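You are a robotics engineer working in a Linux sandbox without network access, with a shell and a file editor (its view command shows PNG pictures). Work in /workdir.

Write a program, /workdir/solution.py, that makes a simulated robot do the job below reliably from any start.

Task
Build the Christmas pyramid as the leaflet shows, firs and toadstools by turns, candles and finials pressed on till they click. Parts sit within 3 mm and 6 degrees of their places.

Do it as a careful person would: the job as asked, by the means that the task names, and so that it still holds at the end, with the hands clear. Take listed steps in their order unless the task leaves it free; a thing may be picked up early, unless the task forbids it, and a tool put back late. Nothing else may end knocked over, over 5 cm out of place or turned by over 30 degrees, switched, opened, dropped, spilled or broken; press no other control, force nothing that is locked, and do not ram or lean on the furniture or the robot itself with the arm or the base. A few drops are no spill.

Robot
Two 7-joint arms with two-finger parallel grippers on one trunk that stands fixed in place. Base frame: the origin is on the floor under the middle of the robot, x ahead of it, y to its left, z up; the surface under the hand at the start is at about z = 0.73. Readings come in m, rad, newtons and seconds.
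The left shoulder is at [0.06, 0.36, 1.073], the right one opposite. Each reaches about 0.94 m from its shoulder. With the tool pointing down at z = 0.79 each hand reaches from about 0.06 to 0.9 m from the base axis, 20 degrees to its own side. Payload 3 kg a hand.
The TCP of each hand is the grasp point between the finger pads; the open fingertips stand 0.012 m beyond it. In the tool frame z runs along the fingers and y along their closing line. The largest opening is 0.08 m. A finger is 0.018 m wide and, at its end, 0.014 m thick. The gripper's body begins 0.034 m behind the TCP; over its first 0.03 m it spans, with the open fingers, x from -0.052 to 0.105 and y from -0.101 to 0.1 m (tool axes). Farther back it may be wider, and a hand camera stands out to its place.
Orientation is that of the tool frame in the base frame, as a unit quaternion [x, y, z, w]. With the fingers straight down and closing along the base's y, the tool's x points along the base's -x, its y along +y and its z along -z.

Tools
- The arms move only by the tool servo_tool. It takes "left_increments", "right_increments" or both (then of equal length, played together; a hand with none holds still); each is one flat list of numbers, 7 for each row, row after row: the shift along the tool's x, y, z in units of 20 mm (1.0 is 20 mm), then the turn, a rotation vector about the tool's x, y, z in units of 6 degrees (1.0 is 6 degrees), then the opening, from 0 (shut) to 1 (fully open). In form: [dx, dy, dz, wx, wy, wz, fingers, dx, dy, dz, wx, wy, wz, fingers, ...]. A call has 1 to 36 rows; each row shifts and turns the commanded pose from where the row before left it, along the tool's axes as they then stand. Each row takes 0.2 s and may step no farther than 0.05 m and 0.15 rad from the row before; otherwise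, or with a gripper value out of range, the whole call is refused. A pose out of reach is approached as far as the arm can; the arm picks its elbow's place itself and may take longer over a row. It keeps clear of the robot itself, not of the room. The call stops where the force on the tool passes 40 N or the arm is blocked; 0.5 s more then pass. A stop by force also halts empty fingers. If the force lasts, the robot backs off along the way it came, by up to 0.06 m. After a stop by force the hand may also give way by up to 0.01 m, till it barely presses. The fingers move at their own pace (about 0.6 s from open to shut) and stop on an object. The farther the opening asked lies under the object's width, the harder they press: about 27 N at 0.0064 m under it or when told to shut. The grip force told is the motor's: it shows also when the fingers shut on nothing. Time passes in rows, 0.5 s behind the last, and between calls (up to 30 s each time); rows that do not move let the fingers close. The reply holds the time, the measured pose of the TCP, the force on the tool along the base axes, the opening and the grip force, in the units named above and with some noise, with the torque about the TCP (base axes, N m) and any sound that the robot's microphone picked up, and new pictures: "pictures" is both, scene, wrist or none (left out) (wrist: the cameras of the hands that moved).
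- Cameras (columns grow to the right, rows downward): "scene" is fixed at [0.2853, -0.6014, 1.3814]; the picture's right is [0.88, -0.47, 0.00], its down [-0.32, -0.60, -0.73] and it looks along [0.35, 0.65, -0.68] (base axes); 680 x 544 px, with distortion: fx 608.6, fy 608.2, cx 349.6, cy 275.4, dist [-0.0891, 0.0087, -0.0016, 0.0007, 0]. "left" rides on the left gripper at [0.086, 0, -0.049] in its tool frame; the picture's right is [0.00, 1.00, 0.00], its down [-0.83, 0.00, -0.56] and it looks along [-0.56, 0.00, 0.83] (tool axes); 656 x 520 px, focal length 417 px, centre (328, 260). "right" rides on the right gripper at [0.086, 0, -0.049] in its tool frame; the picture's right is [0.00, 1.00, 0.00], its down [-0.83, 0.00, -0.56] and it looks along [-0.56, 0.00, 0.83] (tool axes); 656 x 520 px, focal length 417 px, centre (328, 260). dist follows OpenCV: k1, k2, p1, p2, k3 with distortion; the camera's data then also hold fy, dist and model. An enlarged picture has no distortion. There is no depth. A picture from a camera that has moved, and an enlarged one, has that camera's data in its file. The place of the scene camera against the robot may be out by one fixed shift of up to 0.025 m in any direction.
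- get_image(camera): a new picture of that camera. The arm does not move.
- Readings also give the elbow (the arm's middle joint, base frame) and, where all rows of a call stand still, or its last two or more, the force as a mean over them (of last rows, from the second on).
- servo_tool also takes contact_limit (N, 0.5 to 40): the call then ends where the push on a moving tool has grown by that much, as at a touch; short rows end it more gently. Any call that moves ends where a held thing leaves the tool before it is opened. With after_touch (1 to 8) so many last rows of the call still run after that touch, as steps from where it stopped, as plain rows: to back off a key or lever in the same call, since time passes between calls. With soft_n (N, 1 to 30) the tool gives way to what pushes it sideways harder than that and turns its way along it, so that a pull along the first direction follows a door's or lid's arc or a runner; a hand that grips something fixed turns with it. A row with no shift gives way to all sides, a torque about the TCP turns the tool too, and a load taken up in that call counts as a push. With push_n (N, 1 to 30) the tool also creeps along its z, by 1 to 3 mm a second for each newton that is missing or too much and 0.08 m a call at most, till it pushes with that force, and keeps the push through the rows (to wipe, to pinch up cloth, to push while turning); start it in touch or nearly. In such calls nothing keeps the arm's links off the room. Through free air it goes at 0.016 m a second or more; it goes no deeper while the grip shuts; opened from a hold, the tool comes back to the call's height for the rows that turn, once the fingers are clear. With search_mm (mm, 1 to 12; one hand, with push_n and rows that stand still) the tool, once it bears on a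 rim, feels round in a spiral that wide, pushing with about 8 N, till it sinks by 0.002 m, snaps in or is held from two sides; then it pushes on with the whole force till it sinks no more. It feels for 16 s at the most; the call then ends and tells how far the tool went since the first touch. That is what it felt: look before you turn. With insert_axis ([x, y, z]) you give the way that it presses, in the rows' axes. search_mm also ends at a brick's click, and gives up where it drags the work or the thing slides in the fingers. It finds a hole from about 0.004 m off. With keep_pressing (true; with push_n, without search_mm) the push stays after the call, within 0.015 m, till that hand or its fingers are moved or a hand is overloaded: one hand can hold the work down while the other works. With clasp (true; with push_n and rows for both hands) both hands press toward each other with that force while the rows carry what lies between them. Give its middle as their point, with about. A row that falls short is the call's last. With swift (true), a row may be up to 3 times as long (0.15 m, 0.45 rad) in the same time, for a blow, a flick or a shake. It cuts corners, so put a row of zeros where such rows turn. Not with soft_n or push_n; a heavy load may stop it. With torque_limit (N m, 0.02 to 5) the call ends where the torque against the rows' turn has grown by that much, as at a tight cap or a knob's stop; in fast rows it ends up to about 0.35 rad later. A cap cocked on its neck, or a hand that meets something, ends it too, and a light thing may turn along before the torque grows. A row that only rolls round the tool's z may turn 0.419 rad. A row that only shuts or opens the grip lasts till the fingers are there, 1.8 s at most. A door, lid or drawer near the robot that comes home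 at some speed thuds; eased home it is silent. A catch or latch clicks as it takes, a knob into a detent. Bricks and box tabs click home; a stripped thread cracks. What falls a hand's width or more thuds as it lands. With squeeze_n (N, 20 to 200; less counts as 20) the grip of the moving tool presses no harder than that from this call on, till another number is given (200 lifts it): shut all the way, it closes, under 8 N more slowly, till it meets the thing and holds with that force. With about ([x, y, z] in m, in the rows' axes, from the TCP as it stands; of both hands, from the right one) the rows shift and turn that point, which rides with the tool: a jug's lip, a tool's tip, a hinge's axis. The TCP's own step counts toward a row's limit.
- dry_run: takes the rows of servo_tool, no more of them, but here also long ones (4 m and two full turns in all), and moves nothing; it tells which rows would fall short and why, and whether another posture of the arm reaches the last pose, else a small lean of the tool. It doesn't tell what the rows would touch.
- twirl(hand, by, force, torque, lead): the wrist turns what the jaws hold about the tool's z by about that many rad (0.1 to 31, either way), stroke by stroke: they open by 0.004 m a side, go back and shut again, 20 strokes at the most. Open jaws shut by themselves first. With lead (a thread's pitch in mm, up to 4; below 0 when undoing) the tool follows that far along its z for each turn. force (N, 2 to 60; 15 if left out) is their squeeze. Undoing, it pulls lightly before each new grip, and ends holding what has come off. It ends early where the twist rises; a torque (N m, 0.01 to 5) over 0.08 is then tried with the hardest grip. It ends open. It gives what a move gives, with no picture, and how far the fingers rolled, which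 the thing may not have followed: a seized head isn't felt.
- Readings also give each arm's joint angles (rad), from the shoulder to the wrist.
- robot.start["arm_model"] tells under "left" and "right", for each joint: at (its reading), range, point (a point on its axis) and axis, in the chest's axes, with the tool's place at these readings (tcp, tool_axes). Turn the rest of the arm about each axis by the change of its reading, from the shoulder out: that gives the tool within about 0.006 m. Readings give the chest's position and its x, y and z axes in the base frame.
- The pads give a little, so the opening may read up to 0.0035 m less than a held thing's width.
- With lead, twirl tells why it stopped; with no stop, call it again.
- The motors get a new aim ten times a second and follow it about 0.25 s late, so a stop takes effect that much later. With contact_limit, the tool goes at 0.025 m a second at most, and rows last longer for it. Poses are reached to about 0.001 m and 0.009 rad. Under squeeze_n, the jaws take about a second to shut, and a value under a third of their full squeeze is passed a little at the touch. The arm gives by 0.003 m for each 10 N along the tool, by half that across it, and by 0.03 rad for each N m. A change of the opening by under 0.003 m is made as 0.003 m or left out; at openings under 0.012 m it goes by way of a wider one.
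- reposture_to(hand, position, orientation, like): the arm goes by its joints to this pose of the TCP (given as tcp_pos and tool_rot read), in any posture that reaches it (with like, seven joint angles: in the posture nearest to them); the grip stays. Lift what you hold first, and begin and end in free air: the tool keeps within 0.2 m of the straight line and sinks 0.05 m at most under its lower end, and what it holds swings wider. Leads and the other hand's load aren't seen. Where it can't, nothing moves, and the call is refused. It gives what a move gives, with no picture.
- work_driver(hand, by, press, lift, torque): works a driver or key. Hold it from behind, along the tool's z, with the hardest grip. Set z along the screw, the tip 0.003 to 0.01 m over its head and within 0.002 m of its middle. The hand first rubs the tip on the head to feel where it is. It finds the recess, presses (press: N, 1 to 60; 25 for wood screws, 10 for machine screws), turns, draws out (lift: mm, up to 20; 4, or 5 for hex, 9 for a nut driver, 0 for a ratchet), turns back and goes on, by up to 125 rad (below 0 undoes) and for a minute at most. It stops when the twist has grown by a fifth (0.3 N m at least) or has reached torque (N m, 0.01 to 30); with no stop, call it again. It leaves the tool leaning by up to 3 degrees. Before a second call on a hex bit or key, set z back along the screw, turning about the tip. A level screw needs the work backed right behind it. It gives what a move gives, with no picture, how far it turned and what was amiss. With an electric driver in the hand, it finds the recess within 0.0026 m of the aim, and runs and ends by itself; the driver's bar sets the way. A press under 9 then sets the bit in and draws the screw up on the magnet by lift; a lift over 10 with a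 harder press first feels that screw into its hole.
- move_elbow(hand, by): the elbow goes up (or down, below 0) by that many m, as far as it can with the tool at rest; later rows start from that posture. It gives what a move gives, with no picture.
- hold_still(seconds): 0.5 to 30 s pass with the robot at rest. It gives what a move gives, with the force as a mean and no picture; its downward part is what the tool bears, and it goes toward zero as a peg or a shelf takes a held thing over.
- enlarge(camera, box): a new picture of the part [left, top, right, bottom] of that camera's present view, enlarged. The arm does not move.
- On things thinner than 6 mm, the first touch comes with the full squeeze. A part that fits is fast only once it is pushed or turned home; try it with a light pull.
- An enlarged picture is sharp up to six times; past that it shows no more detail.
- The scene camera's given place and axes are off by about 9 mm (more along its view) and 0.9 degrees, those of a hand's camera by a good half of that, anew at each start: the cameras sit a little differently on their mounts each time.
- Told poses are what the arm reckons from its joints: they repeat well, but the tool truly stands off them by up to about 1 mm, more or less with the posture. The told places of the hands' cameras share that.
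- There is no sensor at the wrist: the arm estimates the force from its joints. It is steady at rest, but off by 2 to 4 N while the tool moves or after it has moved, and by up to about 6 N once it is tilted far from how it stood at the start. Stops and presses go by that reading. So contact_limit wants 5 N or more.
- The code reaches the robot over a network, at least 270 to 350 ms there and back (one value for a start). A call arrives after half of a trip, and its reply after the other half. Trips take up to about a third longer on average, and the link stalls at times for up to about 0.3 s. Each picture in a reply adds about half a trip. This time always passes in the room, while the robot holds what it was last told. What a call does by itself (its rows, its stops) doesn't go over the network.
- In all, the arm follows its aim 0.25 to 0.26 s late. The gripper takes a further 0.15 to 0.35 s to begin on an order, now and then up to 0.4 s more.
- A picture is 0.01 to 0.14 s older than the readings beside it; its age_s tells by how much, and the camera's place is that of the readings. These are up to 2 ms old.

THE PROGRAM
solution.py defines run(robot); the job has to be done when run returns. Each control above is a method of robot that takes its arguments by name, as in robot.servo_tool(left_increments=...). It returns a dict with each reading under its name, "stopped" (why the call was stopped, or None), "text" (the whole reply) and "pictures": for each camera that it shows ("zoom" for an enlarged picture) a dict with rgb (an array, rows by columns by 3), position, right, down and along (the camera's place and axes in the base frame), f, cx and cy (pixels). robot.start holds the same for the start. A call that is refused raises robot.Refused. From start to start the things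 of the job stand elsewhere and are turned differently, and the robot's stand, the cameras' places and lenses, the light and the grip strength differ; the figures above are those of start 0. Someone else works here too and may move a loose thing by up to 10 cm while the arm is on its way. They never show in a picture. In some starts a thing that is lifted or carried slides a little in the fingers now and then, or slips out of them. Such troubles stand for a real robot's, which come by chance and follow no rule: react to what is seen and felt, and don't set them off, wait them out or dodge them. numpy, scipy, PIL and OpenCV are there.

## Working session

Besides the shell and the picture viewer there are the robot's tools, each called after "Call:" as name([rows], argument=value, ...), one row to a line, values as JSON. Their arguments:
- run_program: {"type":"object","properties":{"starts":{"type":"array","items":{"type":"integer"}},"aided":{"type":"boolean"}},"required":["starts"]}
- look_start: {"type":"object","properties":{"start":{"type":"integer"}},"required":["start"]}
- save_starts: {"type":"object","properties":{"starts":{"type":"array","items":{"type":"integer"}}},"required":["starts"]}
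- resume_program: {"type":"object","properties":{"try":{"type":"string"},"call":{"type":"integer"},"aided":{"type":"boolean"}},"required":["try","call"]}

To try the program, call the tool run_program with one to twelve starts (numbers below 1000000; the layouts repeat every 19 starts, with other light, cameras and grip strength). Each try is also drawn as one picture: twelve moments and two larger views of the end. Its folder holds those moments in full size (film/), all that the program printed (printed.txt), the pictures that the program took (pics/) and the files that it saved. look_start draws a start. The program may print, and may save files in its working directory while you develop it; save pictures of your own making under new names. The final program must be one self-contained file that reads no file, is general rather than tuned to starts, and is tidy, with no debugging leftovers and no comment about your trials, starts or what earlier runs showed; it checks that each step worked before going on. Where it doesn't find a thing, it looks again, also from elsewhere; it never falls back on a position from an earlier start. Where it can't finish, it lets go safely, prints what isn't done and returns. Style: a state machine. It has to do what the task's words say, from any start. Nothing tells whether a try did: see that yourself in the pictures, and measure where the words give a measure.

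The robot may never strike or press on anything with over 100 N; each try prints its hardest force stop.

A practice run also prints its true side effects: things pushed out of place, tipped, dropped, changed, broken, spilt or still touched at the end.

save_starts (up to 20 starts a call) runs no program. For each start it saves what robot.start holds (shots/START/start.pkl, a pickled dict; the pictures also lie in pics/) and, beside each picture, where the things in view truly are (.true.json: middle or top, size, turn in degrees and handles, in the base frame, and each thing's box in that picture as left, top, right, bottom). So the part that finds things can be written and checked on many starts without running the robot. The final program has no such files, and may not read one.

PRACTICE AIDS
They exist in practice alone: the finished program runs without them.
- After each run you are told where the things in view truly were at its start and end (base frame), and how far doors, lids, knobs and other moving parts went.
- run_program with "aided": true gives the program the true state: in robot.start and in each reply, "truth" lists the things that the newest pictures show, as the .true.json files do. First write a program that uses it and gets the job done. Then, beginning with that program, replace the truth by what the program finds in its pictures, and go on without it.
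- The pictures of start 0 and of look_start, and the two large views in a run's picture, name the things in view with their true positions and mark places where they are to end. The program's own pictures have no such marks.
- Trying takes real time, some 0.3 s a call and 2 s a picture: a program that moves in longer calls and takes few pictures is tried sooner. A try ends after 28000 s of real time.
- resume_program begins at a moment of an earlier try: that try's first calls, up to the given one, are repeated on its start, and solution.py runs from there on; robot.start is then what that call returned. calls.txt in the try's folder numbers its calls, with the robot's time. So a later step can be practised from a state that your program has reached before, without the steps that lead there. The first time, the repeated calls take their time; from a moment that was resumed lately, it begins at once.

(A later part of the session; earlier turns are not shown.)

View /workdir/view/a.png

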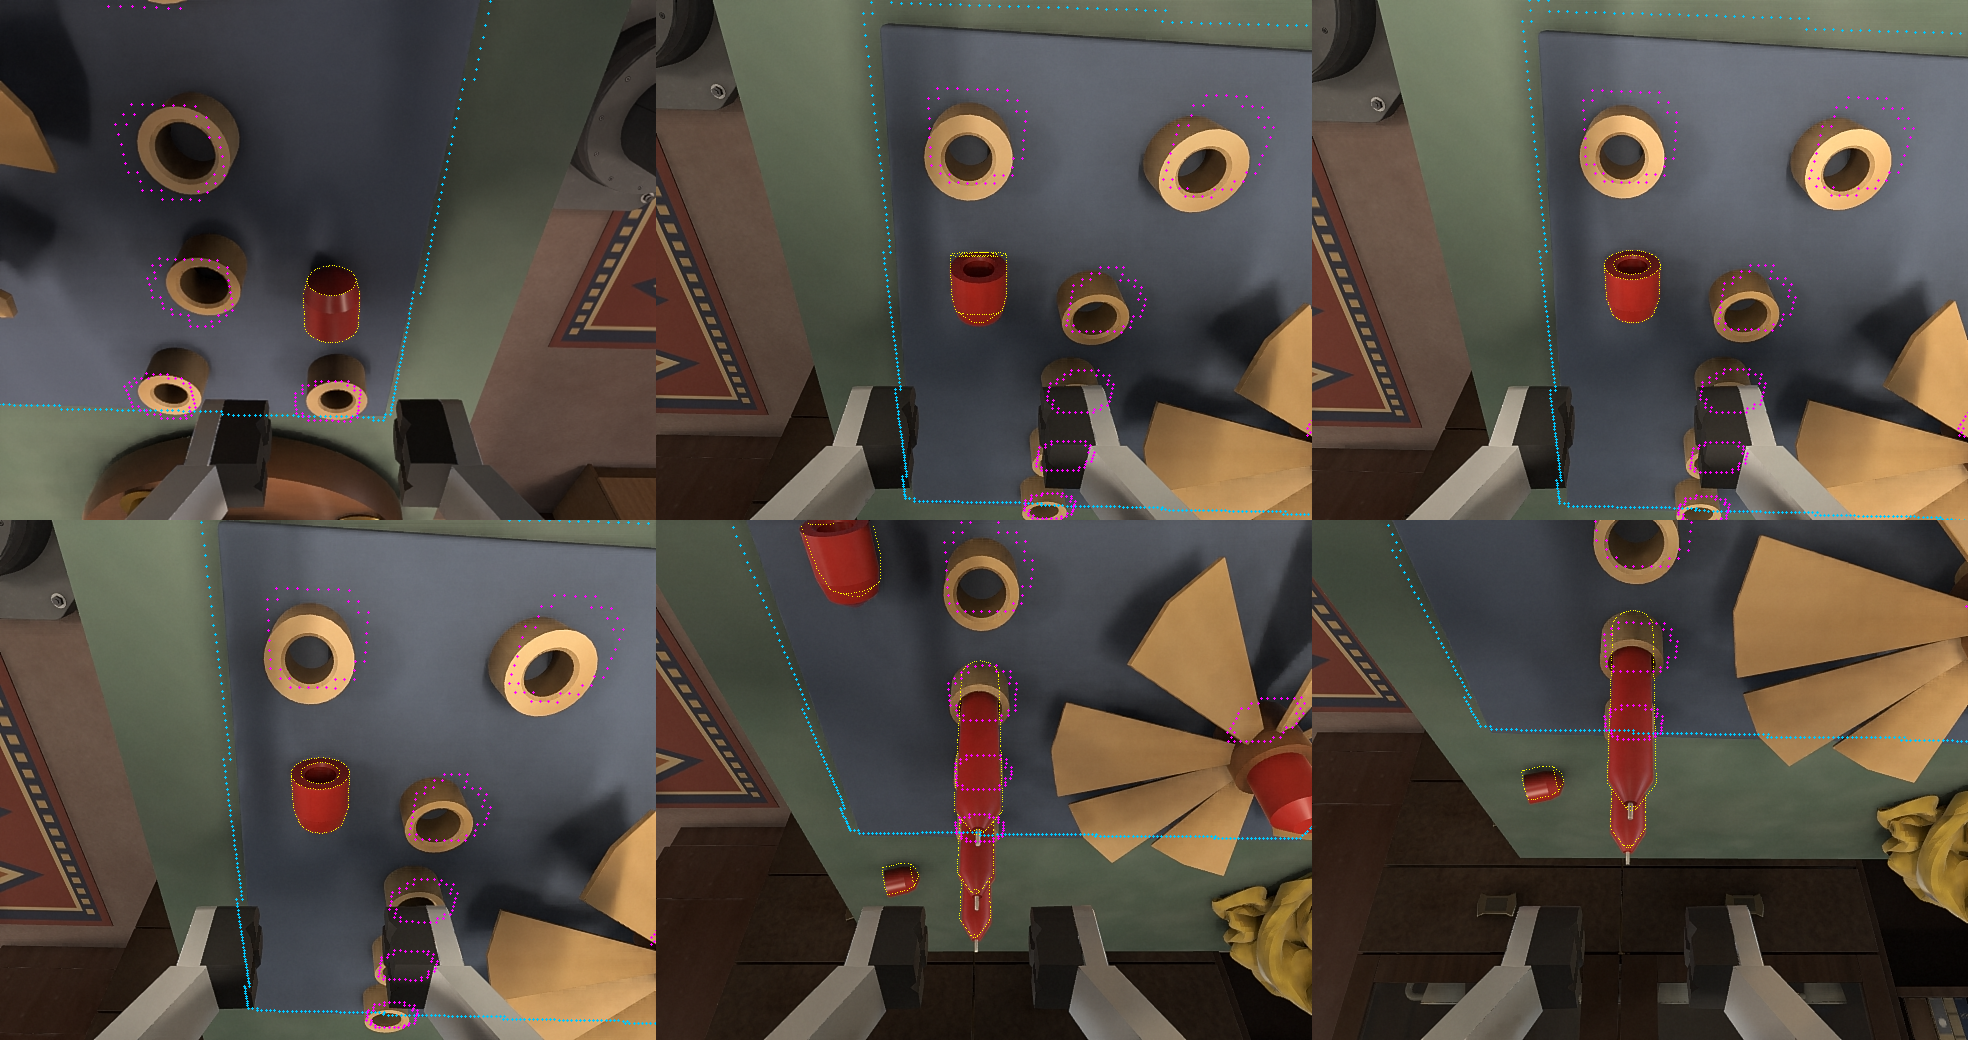

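```bash
cd /workdir && wc -l src/*.py dev/hook.py && cat src/a_geom.py src/b_parts.py
```

```text
   274 src/a_geom.py
   131 src/b_parts.py
   333 src/c_fit.py
   437 src/d_find.py
   137 src/e_arm.py
   306 src/f_plan.py
    91 src/g_hand.py
   398 src/h_job.py
   100 dev/hook.py
  2207 total
import collections
import functools
import itertools
import math
import re

import cv2
import numpy as np
from scipy.sparse.csgraph import dijkstra
from scipy.spatial.transform import Rotation

MM = 1e-3
DEG = math.pi / 180
UP = np.array([0.0, 0.0, 1.0])
HANDS = ("left", "right")
TABLE_TOP = 0.73
PLAIN, RED, GREEN, WOOD, BROWN, WHITE, BOARD, TABLE = range(8)


# ------------------------------------------------------------------ poses

def unit(v):
    v = np.asarray(v, float)
    return v / (np.linalg.norm(v, axis=-1, keepdims=True) + 1e-12)


def norm(v):
    return np.linalg.norm(v, axis=-1)


def turn(rotvec):
    return Rotation.from_rotvec(rotvec).as_matrix()


def rotvec(matrix):
    return Rotation.from_matrix(matrix).as_rotvec()


def pose(p=(0, 0, 0), rot=None):
    """A 4 x 4 pose from a position and a rotation matrix."""
    t = np.eye(4)
    t[:3, 3] = p
    if rot is not None:
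        t[:3, :3] = rot
    return t


def inverse(t):
    out = np.zeros_like(t)
    back = np.swapaxes(t[..., :3, :3], -1, -2)
    out[..., :3, :3] = back
    out[..., :3, 3] = -(back @ t[..., :3, 3:])[..., 0]
    out[..., 3, 3] = 1
    return out


def apply(t, points):
    return np.asarray(points, float) @ t[:3, :3].T + t[:3, 3]


def shifted(t, step):
    out = np.array(t, float)
    out[..., :3, 3] += step
    return out


def spin(angle):
    return pose(rot=turn(UP * angle))


def heading(angle):
    return np.array([math.cos(angle), math.sin(angle), 0.0])


def yaw_of(t):
    return math.atan2(t[1, 0], t[0, 0])


def levelled(t, height=TABLE_TOP):
    """The pose set upright at that height."""
    return pose((t[0, 3], t[1, 3], height)) @ spin(yaw_of(t))


def wrap(angle, period=2 * math.pi):
    return (angle + period / 2) % period - period / 2


def angle_between(a, b):
    return math.atan2(norm(np.cross(a, b)), np.dot(a, b))


def aligning(a, b):
    """The least rotation that brings the direction a to b."""
    axis = np.cross(a, b)
    if norm(axis) < 1e-9:
        axis = np.cross(a, (1.0, 0.0, 0.0) if abs(a[0]) < 0.9 else (0.0, 1.0, 0.0))
    return turn(unit(axis) * angle_between(a, b))


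def blend(a, b, share):
    """The pose at that share of the straight way from a to b."""
    rot = a[:3, :3] @ turn(rotvec(a[:3, :3].T @ b[:3, :3]) * share)
    return pose(a[:3, 3] + (b[:3, 3] - a[:3, 3]) * share, rot)


def matched(now, goal, turned):
    """The pose nearest to now that looks like goal, for a turned part or else for one with two like ends."""
    if turned:
        return pose(goal[:3, 3], aligning(now[:3, 2], goal[:3, 2]) @ now[:3, :3])
    return min(goal, goal @ spin(math.pi), key=lambda at: apart(now, at)[1])


def apart(a, b):
    """Distance and angle between two poses."""
    return norm(a[:3, 3] - b[:3, 3]), norm(rotvec(a[:3, :3].T @ b[:3, :3]))


# ------------------------------------------------------------------ shapes

class Shape:
    """A rigid thing made of turned solids and prisms; it is described in mm and kept in m."""

    def __init__(self):
        self.cones = np.zeros((0, 6))      # x, y, r0, z0, r1, z1
        self.outlined = np.zeros(0, bool)  # cones whose outline is looked for
        self.blocks = []                   # the normals and offsets of each one's faces
        self.pieces = []                   # the corners of convex pieces that cover it all
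        self.creases = np.zeros((0, 13))   # point, tangent, the two faces' normals, sharp
        self.skin = np.zeros((0, 7))       # point, normal, colour

    def lathe(self, profile, at=(0, 0), faint=()):
        """Adds a turned solid: rows of radius, height and the colour from there on, bottom first."""
        rz = np.array([row[:2] for row in profile], float) * MM
        centre = np.array([at[0], at[1], 0]) * MM
        step = np.diff(rz, axis=0)
        normals = unit(np.column_stack([step[:, 1], -step[:, 0]]))
        colours = list(itertools.accumulate((row[2:] for row in profile), lambda a, b: b or a))
        rows = [[*centre[:2], *a, *b] for a, b in zip(rz, rz[1:])]
        self.cones = np.vstack([self.cones, rows])
        rim = np.array([heading(k * math.pi / 10) for k in range(20)])
        self.pieces += [np.vstack([centre + rim * r + UP * z for r, z in (a, b)])
                        for a, b in zip(rz, rz[1:]) if b[1] > a[1]]
        self.outlined = np.r_[self.outlined, normals[:, 0] > 0.2]
        for i in range(1, len(rz) - 1):
            if i in faint or rz[i, 0] < 1.5 * MM:
                continue
            out = self.ring(rz[i, 0], 0.8 * MM)
            sharp = normals[i - 1] @ normals[i] < 0.8 or colours[i - 1] != colours[i]
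            self.add_creases(centre + out * rz[i, 0] + UP * rz[i, 1], np.cross(UP, out),
                             out * normals[i - 1, 0] + UP * normals[i - 1, 1],
                             out * normals[i, 0] + UP * normals[i, 1], sharp)
        pitch = max(2.2 * MM, rz[:, 0].max() / 9)
        for a, d, n, colour in zip(rz, step, normals, colours):
            count = int(round(norm(d) / pitch)) if colour and colour[0] != PLAIN else 0
            for k in range(count):
                r, z = a + d * (k + 0.5) / count
                out = self.ring(r, pitch)
                self.add_skin(centre + out * r + UP * z, out * n[0] + UP * n[1], colour[0])
        return self

    def prism(self, outline, z0, z1, colour=PLAIN, frame=np.eye(4), edged=True):
        """Adds a convex outline, listed anticlockwise, drawn out from z0 to z1 in the given frame."""
        rot, origin = frame[:3, :3], frame[:3, 3] / MM
        low, high = (np.array([(x, y, z) for x, y in outline]) @ rot.T + origin for z in (z0, z1))
        up = rot[:, 2]
        sides = unit(np.cross(np.roll(low, -1, 0) - low, up))
        normals = np.vstack([sides, up, -up])
        self.blocks.append((normals, np.sum(normals * np.vstack([low, high[:1], low[:1]]), 1) * MM))
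        self.pieces.append(np.vstack([low, high]) * MM)
        for i in range(len(low) if edged else 0):
            self.line(low[i - 1], low[i], sides[i - 1], -up)
            self.line(high[i - 1], high[i], sides[i - 1], up)
            self.line(low[i], high[i], sides[i - 1], sides[i])
        if colour != PLAIN:
            first, last = np.min(outline, 0), np.max(outline, 0)
            grid = first + (last - first) * (np.mgrid[:18, :6].reshape(2, -1).T + 0.5) / (18, 6)
            for z, side in ((z0, -1), (z1, 1)):
                points = (np.column_stack([grid, np.full(len(grid), z)]) @ rot.T + origin) * MM
                inside = np.all(points @ sides.T < self.blocks[-1][1][:-2] - 1.5 * MM, 1)
                self.add_skin(points[inside], up * side, colour)
        return self

    def line(self, a, b, face, other, sharp=True):
        """Adds a straight edge between two faces."""
        a, b = np.array(a) * MM, np.array(b) * MM
        count = max(2, int(norm(b - a) / (0.8 * MM)))
        self.add_creases(a + np.outer((np.arange(count) + 0.5) / count, b - a), unit(b - a), face, other, sharp)
        return self

    def bare(self):
        """The same edges on a shape that hides nothing."""
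        shape = Shape()
        shape.creases, shape.pieces = self.creases, self.pieces
        return shape

    @property
    def see_through(self):
        return not self.blocks and not len(self.cones)

    def add_creases(self, points, tangents, faces, others, sharp):
        parts = [np.broadcast_to(v, points.shape) for v in (points, tangents, faces, others)]
        self.creases = np.vstack([self.creases, np.column_stack(parts + [np.full(len(points), sharp)])])

    def add_skin(self, points, normals, colour):
        rows = [points, np.broadcast_to(normals, points.shape), np.full(len(points), colour)]
        self.skin = np.vstack([self.skin, np.column_stack(rows)])

    @staticmethod
    def ring(radius, pitch):
        count = max(6, int(round(2 * math.pi * radius / pitch)))
        angles = (np.arange(count) + 0.5) * 2 * math.pi / count
        return np.column_stack([np.cos(angles), np.sin(angles), np.zeros(count)])

    def corners(self):
        return np.vstack(self.pieces)

    def ball(self):
        """Middle and radius of a ball round the whole shape."""
        low, high = self.corners.min(0), self.corners.max(0)
        return (low + high) / 2, norm(high - low) / 2

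    def edges(self, eye):
        """Points of the edges that face the eye, their tangents, the way out, and which are outline."""
        c = self.creases
        ray = unit(eye - c[:, :3])
        a, b = np.sum(ray * c[:, 6:9], 1), np.sum(ray * c[:, 9:12], 1)
        rim = (a > 0) != (b > 0)
        keep = rim | ((np.minimum(a, b) > 0.06) & (c[:, 12] > 0))
        points, tangents, outs, rims = [c[keep, :3]], [c[keep, 3:6]], [c[keep, 6:9] + c[keep, 9:12]], [rim[keep]]
        for x, y, r0, z0, r1, z1 in self.cones[self.outlined]:
            slope = (r1 - r0) / (z1 - z0)
            cosine = (r0 + slope * (eye[2] - z0)) / max(math.hypot(eye[0] - x, eye[1] - y), 1e-9)
            if abs(cosine) > 0.98:
                continue
            count = max(1, int(math.hypot(r1 - r0, z1 - z0) / (0.8 * MM)))
            for side in (-1, 1):
                out = heading(math.atan2(eye[1] - y, eye[0] - x) + side * math.acos(cosine))
                along = out * (r1 - r0) + UP * (z1 - z0)
                points.append(np.array([x, y, z0]) + out * r0 + np.outer((np.arange(count) + 0.5) / count, along))
                tangents.append(np.tile(unit(along), (count, 1)))
                outs.append(np.tile(out - UP * slope, (count, 1)))
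                rims.append(np.ones(count, bool))
        return np.vstack(points), np.vstack(tangents), unit(np.vstack(outs)), np.concatenate(rims)

    def hides(self, points, eye):
        """Which of the points this shape hides from the eye; both are given in its own frame."""
        hidden = np.zeros(len(points), bool)
        d = eye - points
        with np.errstate(divide="ignore", invalid="ignore"):
            if len(self.cones):
                x, y, r0, z0, r1, z1 = self.cones.T
                px, py, pz = points[:, :1] - x, points[:, 1:2] - y, points[:, 2:]
                dx, dy, dz = d[:, :1], d[:, 1:2], d[:, 2:]
                flat = np.abs(z1 - z0) < 1e-9
                t = (z0 - pz) / dz
                r = np.hypot(px + t * dx, py + t * dy)
                hit = flat & (t > 0) & (t < 1) & ((r - r0) * (r - r1) < 0)
                slope = (r1 - r0) / np.where(flat, 1, z1 - z0)
                here = r0 + slope * (pz - z0)
                qa = dx * dx + dy * dy - (slope * dz) ** 2
                qb = px * dx + py * dy - here * slope * dz
                root = np.sqrt(qb * qb - qa * (px * px + py * py - here * here))
                for t in ((-qb - root) / qa, (-qb + root) / qa):
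                    z = pz + t * dz
                    hit |= ~flat & (t > 0) & (t < 1) & ((z - z0) * (z - z1) < 0)
                hidden |= hit.any(1)
            for normals, offsets in self.blocks:
                rate = d @ normals.T
                t = (offsets - points @ normals.T) / np.where(np.abs(rate) < 1e-12, 1e-12, rate)
                near, far = np.where(rate < -1e-12, t, 0).max(1), np.where(rate < -1e-12, 1, t).min(1)
                hidden |= np.maximum(near, 0) < np.minimum(far, 1)
        return hidden


# ------------------------------------------------------------------ the parts, in mm

FOOT_TOP, SOCKET_CIRCLE, SOCKET_FLOOR, CUP_CIRCLE, CUP_FLOOR = 24, 72, 25, 76, 26
DISC_TOP, SEAT_CIRCLE, VANE_SEAT, ROD_TOP = 28, 35, 158, 178
SHOULDER, PILLAR_TOP, BEAM_HEIGHT = 123, 147, 12
QUARTERS = [heading(math.pi / 4 + k * math.pi / 2) for k in range(4)]


def foot_shape():
    shape = Shape().lathe([(0, 0), (95, 0, BROWN), (96, 15), (92.7, 24), (0, 24)], faint=(2,))
    shape.lathe([(8, 24), (8, 44), (5.2, 44), (3.2, 41.5), (3.2, 24), (0, 24)])
    for side in (-1, 1):
        shape.lathe([(12, 24), (12, 38), (6.4, 38), (5.3, 36.8), (5.3, 24), (0, 24)],
                    (side * SOCKET_CIRCLE, 0), faint=(3,))
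    for way in QUARTERS:
        shape.lathe([(14, 24), (16, 26), (10.5, 26), (10.5, 39), (8.7, 39), (7.3, 37), (7.3, 26), (0, 26)],
                    way * CUP_CIRCLE, faint=(2, 5))
    return shape


def turntable_shape():
    shape = Shape().lathe([(0, 0), (1.7, 0), (3, 1.5), (3, 22), (53, 22), (54, 23, WOOD), (54, 28), (8, 28),
                           (8, 100), (5, 106, PLAIN), (3, 106), (3, 176.5), (0.7, 178), (0, 178)])
    for way in QUARTERS:
        shape.lathe([(13.5, 28), (13.5, 34), (11.6, 34), (10.4, 32.8), (10.4, 28)], way * SEAT_CIRCLE, faint=(3,))
    return shape


def beam_shape():
    shape = Shape().prism([(-86, -13), (86, -13), (86, 13), (-86, 13)], 0, 12, BROWN)
    for x, r in ((-SOCKET_CIRCLE, 5.25), (0, 4.35), (SOCKET_CIRCLE, 5.25)):
        shape.lathe([(r + 1, 12), (r, 12), (r, 0)], (x, 0))
    return shape


def vane_shape():
    shape = Shape().lathe([(0, 0), (14, 0), (14, 24), (10, 24, RED), (10, 44), (5, 49), (0, 49)])
    for k in range(8):
        frame = spin(k * math.pi / 4) @ pose(UP * 14.2 * MM, turn((25 * DEG, 0, 0)))
        shape.prism([(12, -4.1), (80, -19), (84.2, 0), (80, 19), (12, 4.1)], -0.6, 1, WOOD, frame)
    return shape


def leaflet_shape():
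    """The leaning sheet. It is known by its lower end and by the table in front of that."""
    frame = pose(rot=turn((0, 30.5 * DEG, 0)) @ np.array([[0, 0, -1], [-1, 0, 0], [0, 1, 0]]))
    shape = Shape().prism([(-210, 0), (210, 0), (210, 297), (-210, 297)], -1, 0, PLAIN, frame)
    sheet = np.mgrid[-200:201:20, 10:60:16, :1].reshape(3, -1).T * MM
    shape.add_skin(apply(frame, sheet), frame[:3, 2], WHITE)
    shape.add_skin(np.mgrid[-30:-9:20, -200:201:20, :1].reshape(3, -1).T * MM, UP, TABLE)
    return shape


def stack(*rows, at=(0, 0)):
    """Balls along an upright line; each row gives a radius and the first and last height of its middles."""
    return [(at[0], at[1], z, r) for r, z0, z1 in rows for z in np.linspace(z0, z1, 1 + math.ceil((z1 - z0) / r))]


def disc(radius, z, r):
    """Balls that fill a level disc."""
    rings = np.arange(radius - r, 0, -2 * r)
    return [(*(way[:2] * ring), z, r) for ring in rings for way in Shape.ring(ring, 1.5 * r)]


class Kind:
    """A kind of part: its looks, the balls that stand for it in clearance checks, how it can lie and be held.

    rests are the tilts (degrees) at which it can rest, each with its lift (mm) off the ground.
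    grips are heights on its axis with its width there, the best first. plug is how deep it goes in.
    period is the range of its headings that differ, and mark the colour by which it is first spotted.
    """

    def __init__(self, name, count, shape, mark, balls, rests, grips=(), plug=0, period=None, clicks=False):
        self.name, self.count, self.shape, self.mark, self.clicks = name, count, shape, mark, clicks
        self.skin = np.random.default_rng(0).permutation(shape.skin)
        self.heart = self.skin[self.skin[:, 6] == mark, :3].mean(0)
        self.balls = np.array(balls, float) * MM
        self.rests = [(tilt * DEG, lift * MM) for tilt, lift in rests]
        self.grips = [(height * MM, width * MM) for height, width in grips]
        self.plug = plug * MM
        self.period, self.turned = period and period * DEG, period != 180
        self.middle, self.size = shape.ball


FOOT = Kind("foot", 1, foot_shape(), BROWN,
            disc(97, 13, 12) + stack((9, 28, 36))
            + [ball for way in QUARTERS for ball in stack((13, 27, 29), at=way * CUP_CIRCLE)]
            + [ball for side in (-1, 1) for ball in stack((13, 28, 28), at=(side * SOCKET_CIRCLE, 0))],
            [(0, 0)], [(35, 16)], period=180)
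TURNTABLE = Kind("turntable", 1, turntable_shape(), WOOD,
                 disc(55, 27.5, 6.5) + stack((3.5, 3, 20), (8.5, 34, 99), (3.5, 108, 175)),
                 [(0, 0), (23, 0), (108.8, 0)], [(154, 6), (88, 16), (64, 16)], plug=20, period=90)
FIR = Kind("fir", 2, Shape().lathe([(0, 0, WOOD), (9, 0), (10, 1), (10, 15, GREEN), (12.4, 15), (6.9, 28), (10.5, 28),
                                    (5, 40), (8, 40), (0.8, 56), (0, 56)]), GREEN,
           stack((10.5, 8, 8), (12.5, 16, 16), (10.5, 29, 29), (8, 41, 41), (4, 52, 52)),
           [(0, 0), (98.5, 0)], [(21, 24.8)], plug=6)
TOADSTOOL = Kind("toadstool", 2, Shape().lathe([(0, 0, WHITE), (9, 0), (10, 1), (10, 9), (7, 24, RED), (13.4, 24),
                                                (13.4, 30), (10.5, 38), (3.7, 43), (0, 43)], faint=(3, 6, 7)), RED,
                 stack((10.5, 8, 8), (13.7, 27, 30)), [(0, 0), (82, 0)], [(27, 26.8)], plug=6)
PILLAR = Kind("pillar", 2, Shape().lathe([(0, 0, WOOD), (3.5, 0), (5, 1.5), (5, 13), (9.5, 13), (9.5, 27), (7.5, 30),
                                          (9.8, 35), (7.5, 40), (9, 53), (9.3, 68), (9, 83), (7.5, 96), (9.8, 101),
                                          (7.5, 106), (9.5, 109), (9.5, 123), (5, 123), (5, 145), (3, 147), (0, 147)]),
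              WOOD, stack((5.5, 5, 5), (10.5, 18, 117), (5.5, 128, 143)),
              [(0, 1), (90, 0)], [(117, 19), (68, 18.6)], plug=13)
CANDLE = Kind("candle", 4, Shape().lathe([(0, 0, RED), (5.8, 0), (7, 1.5), (7, 62), (1.5, 70), (0, 70)]), RED,
              stack((7.5, 6, 62), (3, 71, 71)), [(0, 0), (90, 0)], [(53, 14), (38, 14)], plug=13, clicks=True)
BEAM = Kind("beam", 1, beam_shape(), BROWN,
            [(x, y, z, 4) for x in np.linspace(-82.5, 82.5, 30) for y in (-9.5, 0, 9.5) for z in (3.7, 8.3)],
            [(0, 8), (0, 0)], [(6, 26)], plug=54, period=180)
FINIAL = Kind("finial", 2, Shape().lathe([(0, 12), (5, 12), (5, 1.3), (6.3, 0, RED), (9.5, 0), (9.5, 13), (8, 19),
                                          (2.5, 23), (0, 23)], faint=(1, 2)), RED,
              stack((10, 7, 13)), [(0, 0), (90, 0), (104, 0)], [(13.5, 19), (15.5, 19)], plug=12, clicks=True)
VANE = Kind("vane wheel", 1, vane_shape(), RED,
            stack((15, 10, 12), (10.5, 30, 40)) + disc(54, 14, 6) + disc(86, 14, 9)[:70],
            [(0, 10), (0, 0)], [(36, 20)], plug=20, period=45)
LEAFLET = Kind("leaflet", 1, leaflet_shape(), WHITE,
               [(0.508 * s + 13, y, 0.862 * s - 8, 20) for s in np.linspace(8, 292, 15)
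                for y in np.linspace(-204, 204, 20)],
               [(0, 5.5)], period=80)

# For each kind, the part that holds it and the points of that part at which it sits.
PLACES = {TURNTABLE: (FOOT, [UP * FOOT_TOP]),
          FIR: (TURNTABLE, [way * SEAT_CIRCLE + UP * DISC_TOP for way in QUARTERS]),
          TOADSTOOL: (TURNTABLE, [way * SEAT_CIRCLE + UP * DISC_TOP for way in QUARTERS]),
          PILLAR: (FOOT, [(side * SOCKET_CIRCLE, 0, SOCKET_FLOOR) for side in (-1, 1)]),
          CANDLE: (FOOT, [way * CUP_CIRCLE + UP * CUP_FLOOR for way in QUARTERS]),
          BEAM: (FOOT, [UP * (SOCKET_FLOOR + SHOULDER)]),
          FINIAL: (PILLAR, [UP * (SHOULDER + BEAM_HEIGHT)]),
          VANE: (TURNTABLE, [UP * VANE_SEAT])}
```

```bash
cd /workdir && cat src/c_fit.py
```

```text
# ------------------------------------------------------------------ seeing

LENS = pose((0.086, 0.0, -0.0491), unit([[0, 1, 0], [-0.82696, 0, -0.56228], [-0.56228, 0, 0.82696]]).T)
TABLE_HUE = np.array([-0.055, -0.195])
HUES = {RED: ((0.85, 0.05), (1.6, -0.05), 0.2), GREEN: ((-0.38, -0.22), (-0.72, -0.55), 0.12),
        WOOD: ((0.29, -0.16), (0.43, -0.42), 0.055), BROWN: ((0.31, 0.01), (0.52, -0.26), 0.05),
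        WHITE: ((0.13, 0.09), (0.17, 0.05), 0.05), BOARD: ((0.01, 0.31), (0.05, 0.25), 0.055),
        TABLE: ((-0.01, -0.01), (0.0, 0.01), 0.05)}
OPPONENT = np.array([[1, 1, 1], [3, -3, 0], [1.5, 1.5, -3]], np.float32) / 3


class View:
    """A picture of a hand's camera. mount is how the camera really sits against its told place."""

    def __init__(self, picture, opening, mount=np.eye(4), cast=None, bias=np.zeros(3)):
        self.picture, self.rgb, self.opening = picture, np.asarray(picture["rgb"]), opening
        axes = np.column_stack([picture["right"], picture["down"], picture["along"]])
        self.told = pose(picture["position"] + bias, Rotation.from_matrix(axes).as_matrix())
        self.tool = self.told @ inverse(LENS)
        self.pose = self.told @ mount
        self.f = picture["f"]
        self.centre = np.array([picture["cx"], picture["cy"]]) - 0.5
        self.size = np.array(self.rgb.shape[1::-1])
        self.image = cv2.GaussianBlur(self.rgb.astype(np.float32) @ OPPONENT.T, (0, 0), 0.8)
        self.maps, self.shadows = {}, {}
        self.fingers = Body(finger_shape(round(opening / MM)), self.tool)
        logs = np.log(cv2.GaussianBlur(self.rgb.astype(np.float32), (0, 0), 1) + 4)
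        self.hues = logs[..., ::2] - logs[..., 1:2]
        self.cast = self.table_hue() if cast is None else cast

    def table_hue(self):
        """The hue of the green table top in this camera and light: the logs of red and of blue over green."""
        hues, hue = self.hues[::4, ::4].reshape(-1, 2), TABLE_HUE
        for spread in (0.08, 0.06, 0.05, 0.04, 0.03, 0.03):
            hue = np.average(hues, 0, np.exp(-0.5 * (norm(hues - hue) / spread) ** 2) + 1e-9)
        return hue

    def colours(self):
        """For each pixel, how likely each of the colours is."""
        hues, odds = self.hues - self.cast.astype(np.float32), np.full(self.hues.shape[:2] + (8,), 0.08, np.float32)
        for colour, (a, b, spread) in HUES.items():
            off, way = hues - np.float32(a), np.float32(b) - np.float32(a)
            off -= np.clip(off @ way / (way @ way), 0, 1)[..., None] * way
            odds[..., colour] = np.exp(-0.5 * (off[..., 0] ** 2 + off[..., 1] ** 2) / spread ** 2)
        return odds / odds.sum(2, keepdims=True)

    def uncovered(self, bodies):
        """1 for the pixels in which neither the fingers nor any of the bodies show, else 0."""
        mask = np.ones(self.rgb.shape[:2], np.uint8)
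        for body in [self.fingers, *bodies]:
            key = body.shape, body.pose.tobytes(), self.pose.tobytes()
            if key not in self.shadows:
                pieces = [apply(body.pose, piece) for piece in body.shape.pieces]
                pieces = [points[(points - self.eye) @ self.pose[:3, 2] > 0.01] for points in pieces]
                self.shadows[key] = [cv2.convexHull(np.round(self.project(points)).astype(np.int32))
                                     for points in pieces if len(points) > 2]
            for hull in self.shadows[key]:
                cv2.fillConvexPoly(mask, hull, 0)
        return cv2.erode(mask, np.ones((3, 3), np.uint8))

    def lookup(self, image, points, *channels):
        """The image's values where the points show; 0 for those outside of it."""
        pixels = self.project(points)
        x, y = np.moveaxis(np.clip(pixels + 0.5, 0, self.size - 1).astype(np.int32), -1, 0)
        return image[(y, x, *channels)] * self.inside(pixels, 0)

    @property
    def eye(self):
        return self.pose[:3, 3]

    def project(self, points):
        d = (points - self.eye) @ self.pose[:3, :3]
        return self.f * d[..., :2] / np.maximum(d[..., 2:], 1e-3) + self.centre

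    def inside(self, pixels, border=3):
        return np.all((pixels > border) & (pixels < self.size - 1 - border), axis=-1)

    def rays(self, pixels):
        d = (np.asarray(pixels, float) - self.centre) / self.f
        return np.concatenate([d, np.ones_like(d[..., :1])], -1) @ self.pose[:3, :3].T

    def on_level(self, pixels, z):
        d = self.rays(pixels)
        return self.eye + d * (z - self.eye[2]) / np.minimum(d[..., 2:], -1e-3)

    @staticmethod
    def read(image, pixels):
        flat = pixels.reshape(-1, 2).astype(np.float32)
        padded = np.vstack([flat, np.zeros((-len(flat) % 256 or 256, 2), np.float32)]).reshape(-1, 256, 2)
        out = cv2.remap(image, padded, None, cv2.INTER_LINEAR, borderMode=cv2.BORDER_REPLICATE)
        return out.reshape(-1, *image.shape[2:])[:len(flat)].reshape(pixels.shape[:-1] + image.shape[2:])

    def grain(self, blur):
        """Direction and strength of the edges at every pixel, as a doubled angle."""
        if blur not in self.maps:
            level = cv2.blur(self.image[..., 0], (5, 5))[..., None] + 20
            gx = cv2.Sobel(self.image, cv2.CV_32F, 1, 0, scale=1 / 8) / level
            gy = cv2.Sobel(self.image, cv2.CV_32F, 0, 1, scale=1 / 8) / level
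            xx, yy, xy = (gx * gx).sum(2), (gy * gy).sum(2), (gx * gy).sum(2)
            doubled = np.dstack([xx - yy, 2 * xy]) / (xx + yy + 0.035 ** 2)[..., None]
            self.maps[blur] = cv2.GaussianBlur(doubled, (0, 0), blur)
        return self.maps[blur]

    def profiles(self, pixels, normals, reach):
        """Along each normal: the places of the edges and how much each is worth."""
        steps = np.arange(-reach - 2, reach + 3, dtype=float)
        line = pixels[:, None] + normals[:, None] * steps[:, None]
        side = normals[:, None, ::-1] * (1, -1)
        values = sum(self.read(self.image, line + side * k) for k in (-1.5, 0, 1.5)) / 3
        slope = norm(values[:, 2:] - values[:, :-2]) / 2
        left, mid, right = slope[:, :-2], slope[:, 1:-1], slope[:, 2:]
        strength = mid / (values[:, 2:-2, 0] + 20)
        worth = ((mid > left) & (mid >= right)) * strength ** 2 / (strength ** 2 + 0.025 ** 2)
        worth *= 0.5 + 0.5 * np.minimum(1, strength / 0.12)
        return steps[2:-2] + np.clip((right - left) / np.maximum(4 * mid - 2 * left - 2 * right, 1e-6), -1, 1), worth


class Body:
    """A shape at a pose."""

    def __init__(self, shape, at):
        self.shape, self.pose = shape, np.array(at, float)

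    def hides(self, points, eye):
        back = inverse(self.pose)
        points, eye = apply(back, points), apply(back, eye)
        middle, radius = self.shape.ball
        d = eye - points
        share = np.clip(np.sum((middle - points) * d, 1) / np.sum(d * d, 1), 0, 1)
        near = norm(points + d * share[:, None] - middle) < radius
        hidden = np.zeros(len(points), bool)
        if near.any():
            hidden[near] = self.shape.hides(points[near], eye)
        return hidden


def unhidden(points, eye, bodies):
    seen = np.ones(len(points), bool)
    for body in bodies:
        if seen.any():
            seen[seen] = ~body.hides(points[seen], eye)
    return seen


def visible_edges(body, view, others, most=400):
    """The body's edge points that the view shows: in its own frame, with their normals in the picture."""
    local, tangents, outs, rims = body.shape.edges(apply(inverse(body.pose), view.eye))
    points = apply(body.pose, local)
    pixels = view.project(points)
    keep = np.flatnonzero(view.inside(pixels))
    keep = keep[::max(1, len(keep) // (2 * most))]
    lifted = points[keep] + outs[keep] @ body.pose[:3, :3].T * 0.15 * MM
    screens = [body] + [b for b in others if b is not body] + [view.fingers] * (not body.shape.see_through)
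    keep = keep[unhidden(lifted, view.eye, screens)]
    along = view.project(points[keep] + tangents[keep] @ body.pose[:3, :3].T * 0.1 * MM) - pixels[keep]
    length = np.cumsum(norm(along) / 0.1 * 0.8)
    if len(keep):
        pick = np.diff(np.r_[-1, length // max(2.5, length[-1] / most)]) > 0
        keep, along = keep[pick], along[pick]
    return local[keep], unit(along[:, ::-1] * (1, -1)), rims[keep]


def edge_scores(body, views, poses, others=(), blur=1.5):
    """How well the pictures' edges agree with each of the poses, which lie near the body's."""
    total, count = np.zeros(len(poses)), 0
    for view in views:
        local, n, _ = visible_edges(body, view, others, most=150)
        if len(local):
            pixels = view.project(local @ np.swapaxes(poses[:, :3, :3], 1, 2) + poses[:, None, :3, 3])
            doubled = np.column_stack([n[:, 0] ** 2 - n[:, 1] ** 2, 2 * n[:, 0] * n[:, 1]])
            total += np.sum(np.sum(view.read(view.grain(blur), pixels) * doubled, 2) * view.inside(pixels, 0), 1)
            count += len(local)
    return total / max(count, 1)


class Play:
    """How far a pose may be off: shifts (mm) and turns (degrees) along a frame's axes, about its origin."""

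    def __init__(self, frame, shifts, turns):
        self.pivot = frame[:3, 3].copy()
        self.basis = np.zeros((6, 6))
        self.basis[:3, :3] = frame[:3, :3] * np.multiply(shifts, MM)
        self.basis[3:, 3:] = frame[:3, :3] * np.multiply(turns, DEG)

    def motion(self, amounts):
        twist = self.basis @ amounts
        rot = turn(twist[3:])
        return pose(self.pivot - rot @ self.pivot + twist[:3], rot)

    def effect(self, points, gradients):
        return np.hstack([gradients, np.cross(points - self.pivot, gradients)]) @ self.basis


class Fit:
    """Moves bodies and views, each within its play, till the bodies' edges lie on those in the pictures.

    plays pairs a list of bodies or views that move as one with their Play. A play of views with
    local set acts in each camera's own frame: that is the camera's seat on its mount.
    """

    def __init__(self, pairs, plays, others=(), reach=4 * MM, local=None):
        self.pairs, self.plays, self.local = pairs, plays, local
        self.amounts = np.zeros((len(plays), 6))
        self.first = {item: item.pose for items, _ in plays for item in items}
        self.others = list(dict.fromkeys(list(others) + [body for body, _ in pairs]))
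        self.support, self.counts = {}, {}
        for share in (1, 0.35, 0):
            self.descend([self.observe(body, view, reach * share) for body, view in pairs])

    def observe(self, body, view, reach):
        local, normals, _ = visible_edges(body, view, self.others)
        points = apply(body.pose, local)
        self.counts[body, view], self.support[body, view] = len(local), 0.0
        if len(local) < 4:
            return None
        pixels = view.project(points)
        width = int(np.clip(reach * view.f / np.median(norm(points - view.eye)), 4, 40))
        return (body, view, local, normals, pixels, width) + view.profiles(pixels, normals, width)

    def descend(self, found):
        for share in (1, 0.7, 0.5, 0.35, 0.25, 0.18):
            matrix, vector = np.eye(self.amounts.size), -self.amounts.ravel()
            for body, view, local, normals, first, width, places, worth in filter(None, found):
                points = apply(body.pose, local)
                pixels = view.project(points)
                miss = places - np.sum((pixels - first) * normals, 1)[:, None]
                spread = max(0.9, width * share / 2)
                odds = worth * np.exp(-0.5 * (miss / spread) ** 2)
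                mass = odds.sum(1)
                weight = mass / (mass + 0.15)
                self.support[body, view] = float(np.mean(np.max((np.abs(miss) < 1.3) * worth, 1) > 0.15))
                depth = (points - view.eye) @ view.pose[:3, 2]
                lean = -np.sum(normals * (pixels - view.centre), 1)
                gradients = np.column_stack([normals * view.f, lean]) / depth[:, None] @ view.pose[:3, :3].T
                rows = np.hstack([self.effect(k, body, view, points, gradients) for k in range(len(self.plays))])
                weight *= min(1.0, 60 / len(local)) / (0.3 + 0.2 * spread) ** 2
                matrix += rows.T @ (rows * weight[:, None])
                vector += rows.T @ (weight * np.sum(odds * miss, 1) / (mass + 1e-9))
            self.covariance = np.linalg.inv(matrix)
            self.amounts += (self.covariance @ vector).reshape(-1, 6)
            self.place()

    def effect(self, k, body, view, points, gradients):
        items, play = self.plays[k]
        if (body in items) == (view in items):
            return np.zeros((len(points), 6))
        if body in items:
            return play.effect(points, gradients)
        if play is self.local:
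            return -play.effect(apply(inverse(view.pose), points), gradients @ view.pose[:3, :3])
        return -play.effect(points, gradients)

    def place(self):
        for item, first in self.first.items():
            item.pose = first
        for (items, play), amounts in zip(self.plays, self.amounts):
            motion = play.motion(amounts)
            for item in items:
                item.pose = item.pose @ motion if play is self.local else motion @ item.pose

    def quality(self, *bodies):
        """The share of the bodies' edge points that have an edge of a picture on them."""
        keys = [key for key in self.counts if key[0] in bodies]
        return sum(self.support[k] * self.counts[k] for k in keys) / (sum(self.counts[k] for k in keys) + 6)


@functools.lru_cache(maxsize=None)
def finger_shape(opening):
    """The fingers in the tool's frame, with the edges of their pads that the hand's camera sees."""
    shape, front = Shape(), (1, 0, 0)
    for side in (-1, 1):
        def at(y):
            return side * (opening / 2 + y)

        shape.line((8.75, at(1), -6), (8.75, at(8), -6), front, -UP)
        shape.line((-8.75, at(1), -5.9), (-8.75, at(7.5), -5.9), (-1, 0, 0), -UP)
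        shape.line((8.75, at(8.54), -5), (8.75, at(8.54), 7), front, front)
        shape.line((8.75, at(13.4), -5), (8.75, at(13.3), 7), front, (0, side, 0))
        shape.line((7, at(2), 10.28), (7, at(12), 10.28), front, UP)
        for outline in ([(0, -6), (13.8, -6), (13.8, 10), (0, 10)], [(14, -34), (28, -34), (15, -6), (7, -6)]):
            shape.prism([(at(y), z) for y, z in outline][::side], -8.75, 8.75,
                        frame=pose(rot=np.eye(3)[[2, 0, 1]]), edged=False)
    return shape


def seat(views, mount):
    for view in views:
        view.pose = view.told @ mount
    return mount


def seat_by_fingers(views):
    """Finds roughly how one camera sits on its mount, from the dark pads and bright backs of the fingers."""
    pairs = [(Body(view.fingers.shape.bare(), view.tool), view) for view in views]
    steps, scores, results = np.mgrid[-12:13, -12:13, -24:25:2].reshape(3, -1).T * MM, 0, []
    seat(views, np.eye(4))
    for pad, view in pairs:
        poses = shifted(np.tile(pad.pose, (len(steps), 1, 1)), -steps @ view.told[:3, :3].T)
        scores += edge_scores(pad, [view], poses, blur=2)
        light = np.log(view.image[..., 0] + 8)
        for side in (-1, 1):
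            probes = [(8.75, side * (view.opening / 2 / MM + y), z, 0) for y in (4, 7.3, 9.8, 12.2) for z in (-4.5, 1, 7)]
            values = view.read(light, view.project(carried(poses, np.array(probes) * MM)[..., :3]))
            scores += 0.375 * np.clip(values[:, 6:].min(1) - values[:, :6].max(1), 0, 0.4)
    for step in steps[np.argsort(-scores)[:3]]:
        seat(views, pose(step))
        sliding = Play(np.eye(4), 5, 0.3)
        fit = Fit(pairs, [(views, sliding)], local=sliding, reach=1.5 * MM)
        results.append((fit.quality(*dict(pairs)), inverse(views[0].told) @ views[0].pose))
    seat(views, max(results, key=lambda result: result[0])[1])


def seat_by_foot(views, foot):
    """Finds exactly how the camera sits, from the fingers and the foot; gives that and how well they fit."""
    pads = {view: Body(view.fingers.shape.bare(), view.tool) for view in views}
    rough, grasp_point, results = inverse(views[0].told) @ views[0].pose, inverse(LENS)[:3, 3], []
    for lean in [np.zeros(3)] + [0.9 * DEG * heading(k * math.pi / 3) for k in range(6)]:
        first = seat(views, pose(grasp_point, turn(lean)) @ pose(-grasp_point) @ rough)
        for view, pad in pads.items():
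            pad.pose = view.tool
        trial, seating = Body(foot.shape, levelled(foot.pose)), Play(np.eye(4), 4, 0.6)
        plays = [(views, seating), ([trial], Play(trial.pose, (6, 6, 1), (0.05, 0.05, 4)))]
        plays += [([view, pad], Play(view.tool, 0.5, 0.06)) for view, pad in pads.items()]
        fit = Fit([(body, view) for view in views for body in (pads[view], trial)], plays, local=seating, reach=6 * MM)
        quality = min(fit.quality(trial), np.mean([fit.quality(pad) for pad in pads.values()]) + 0.05)
        results.append((quality, first @ seating.motion(fit.amounts[0]), trial.pose))
        if quality > 0.82:
            break
    quality, mount, foot.pose = max(results, key=lambda result: result[0])
    return seat(views, mount), quality
```

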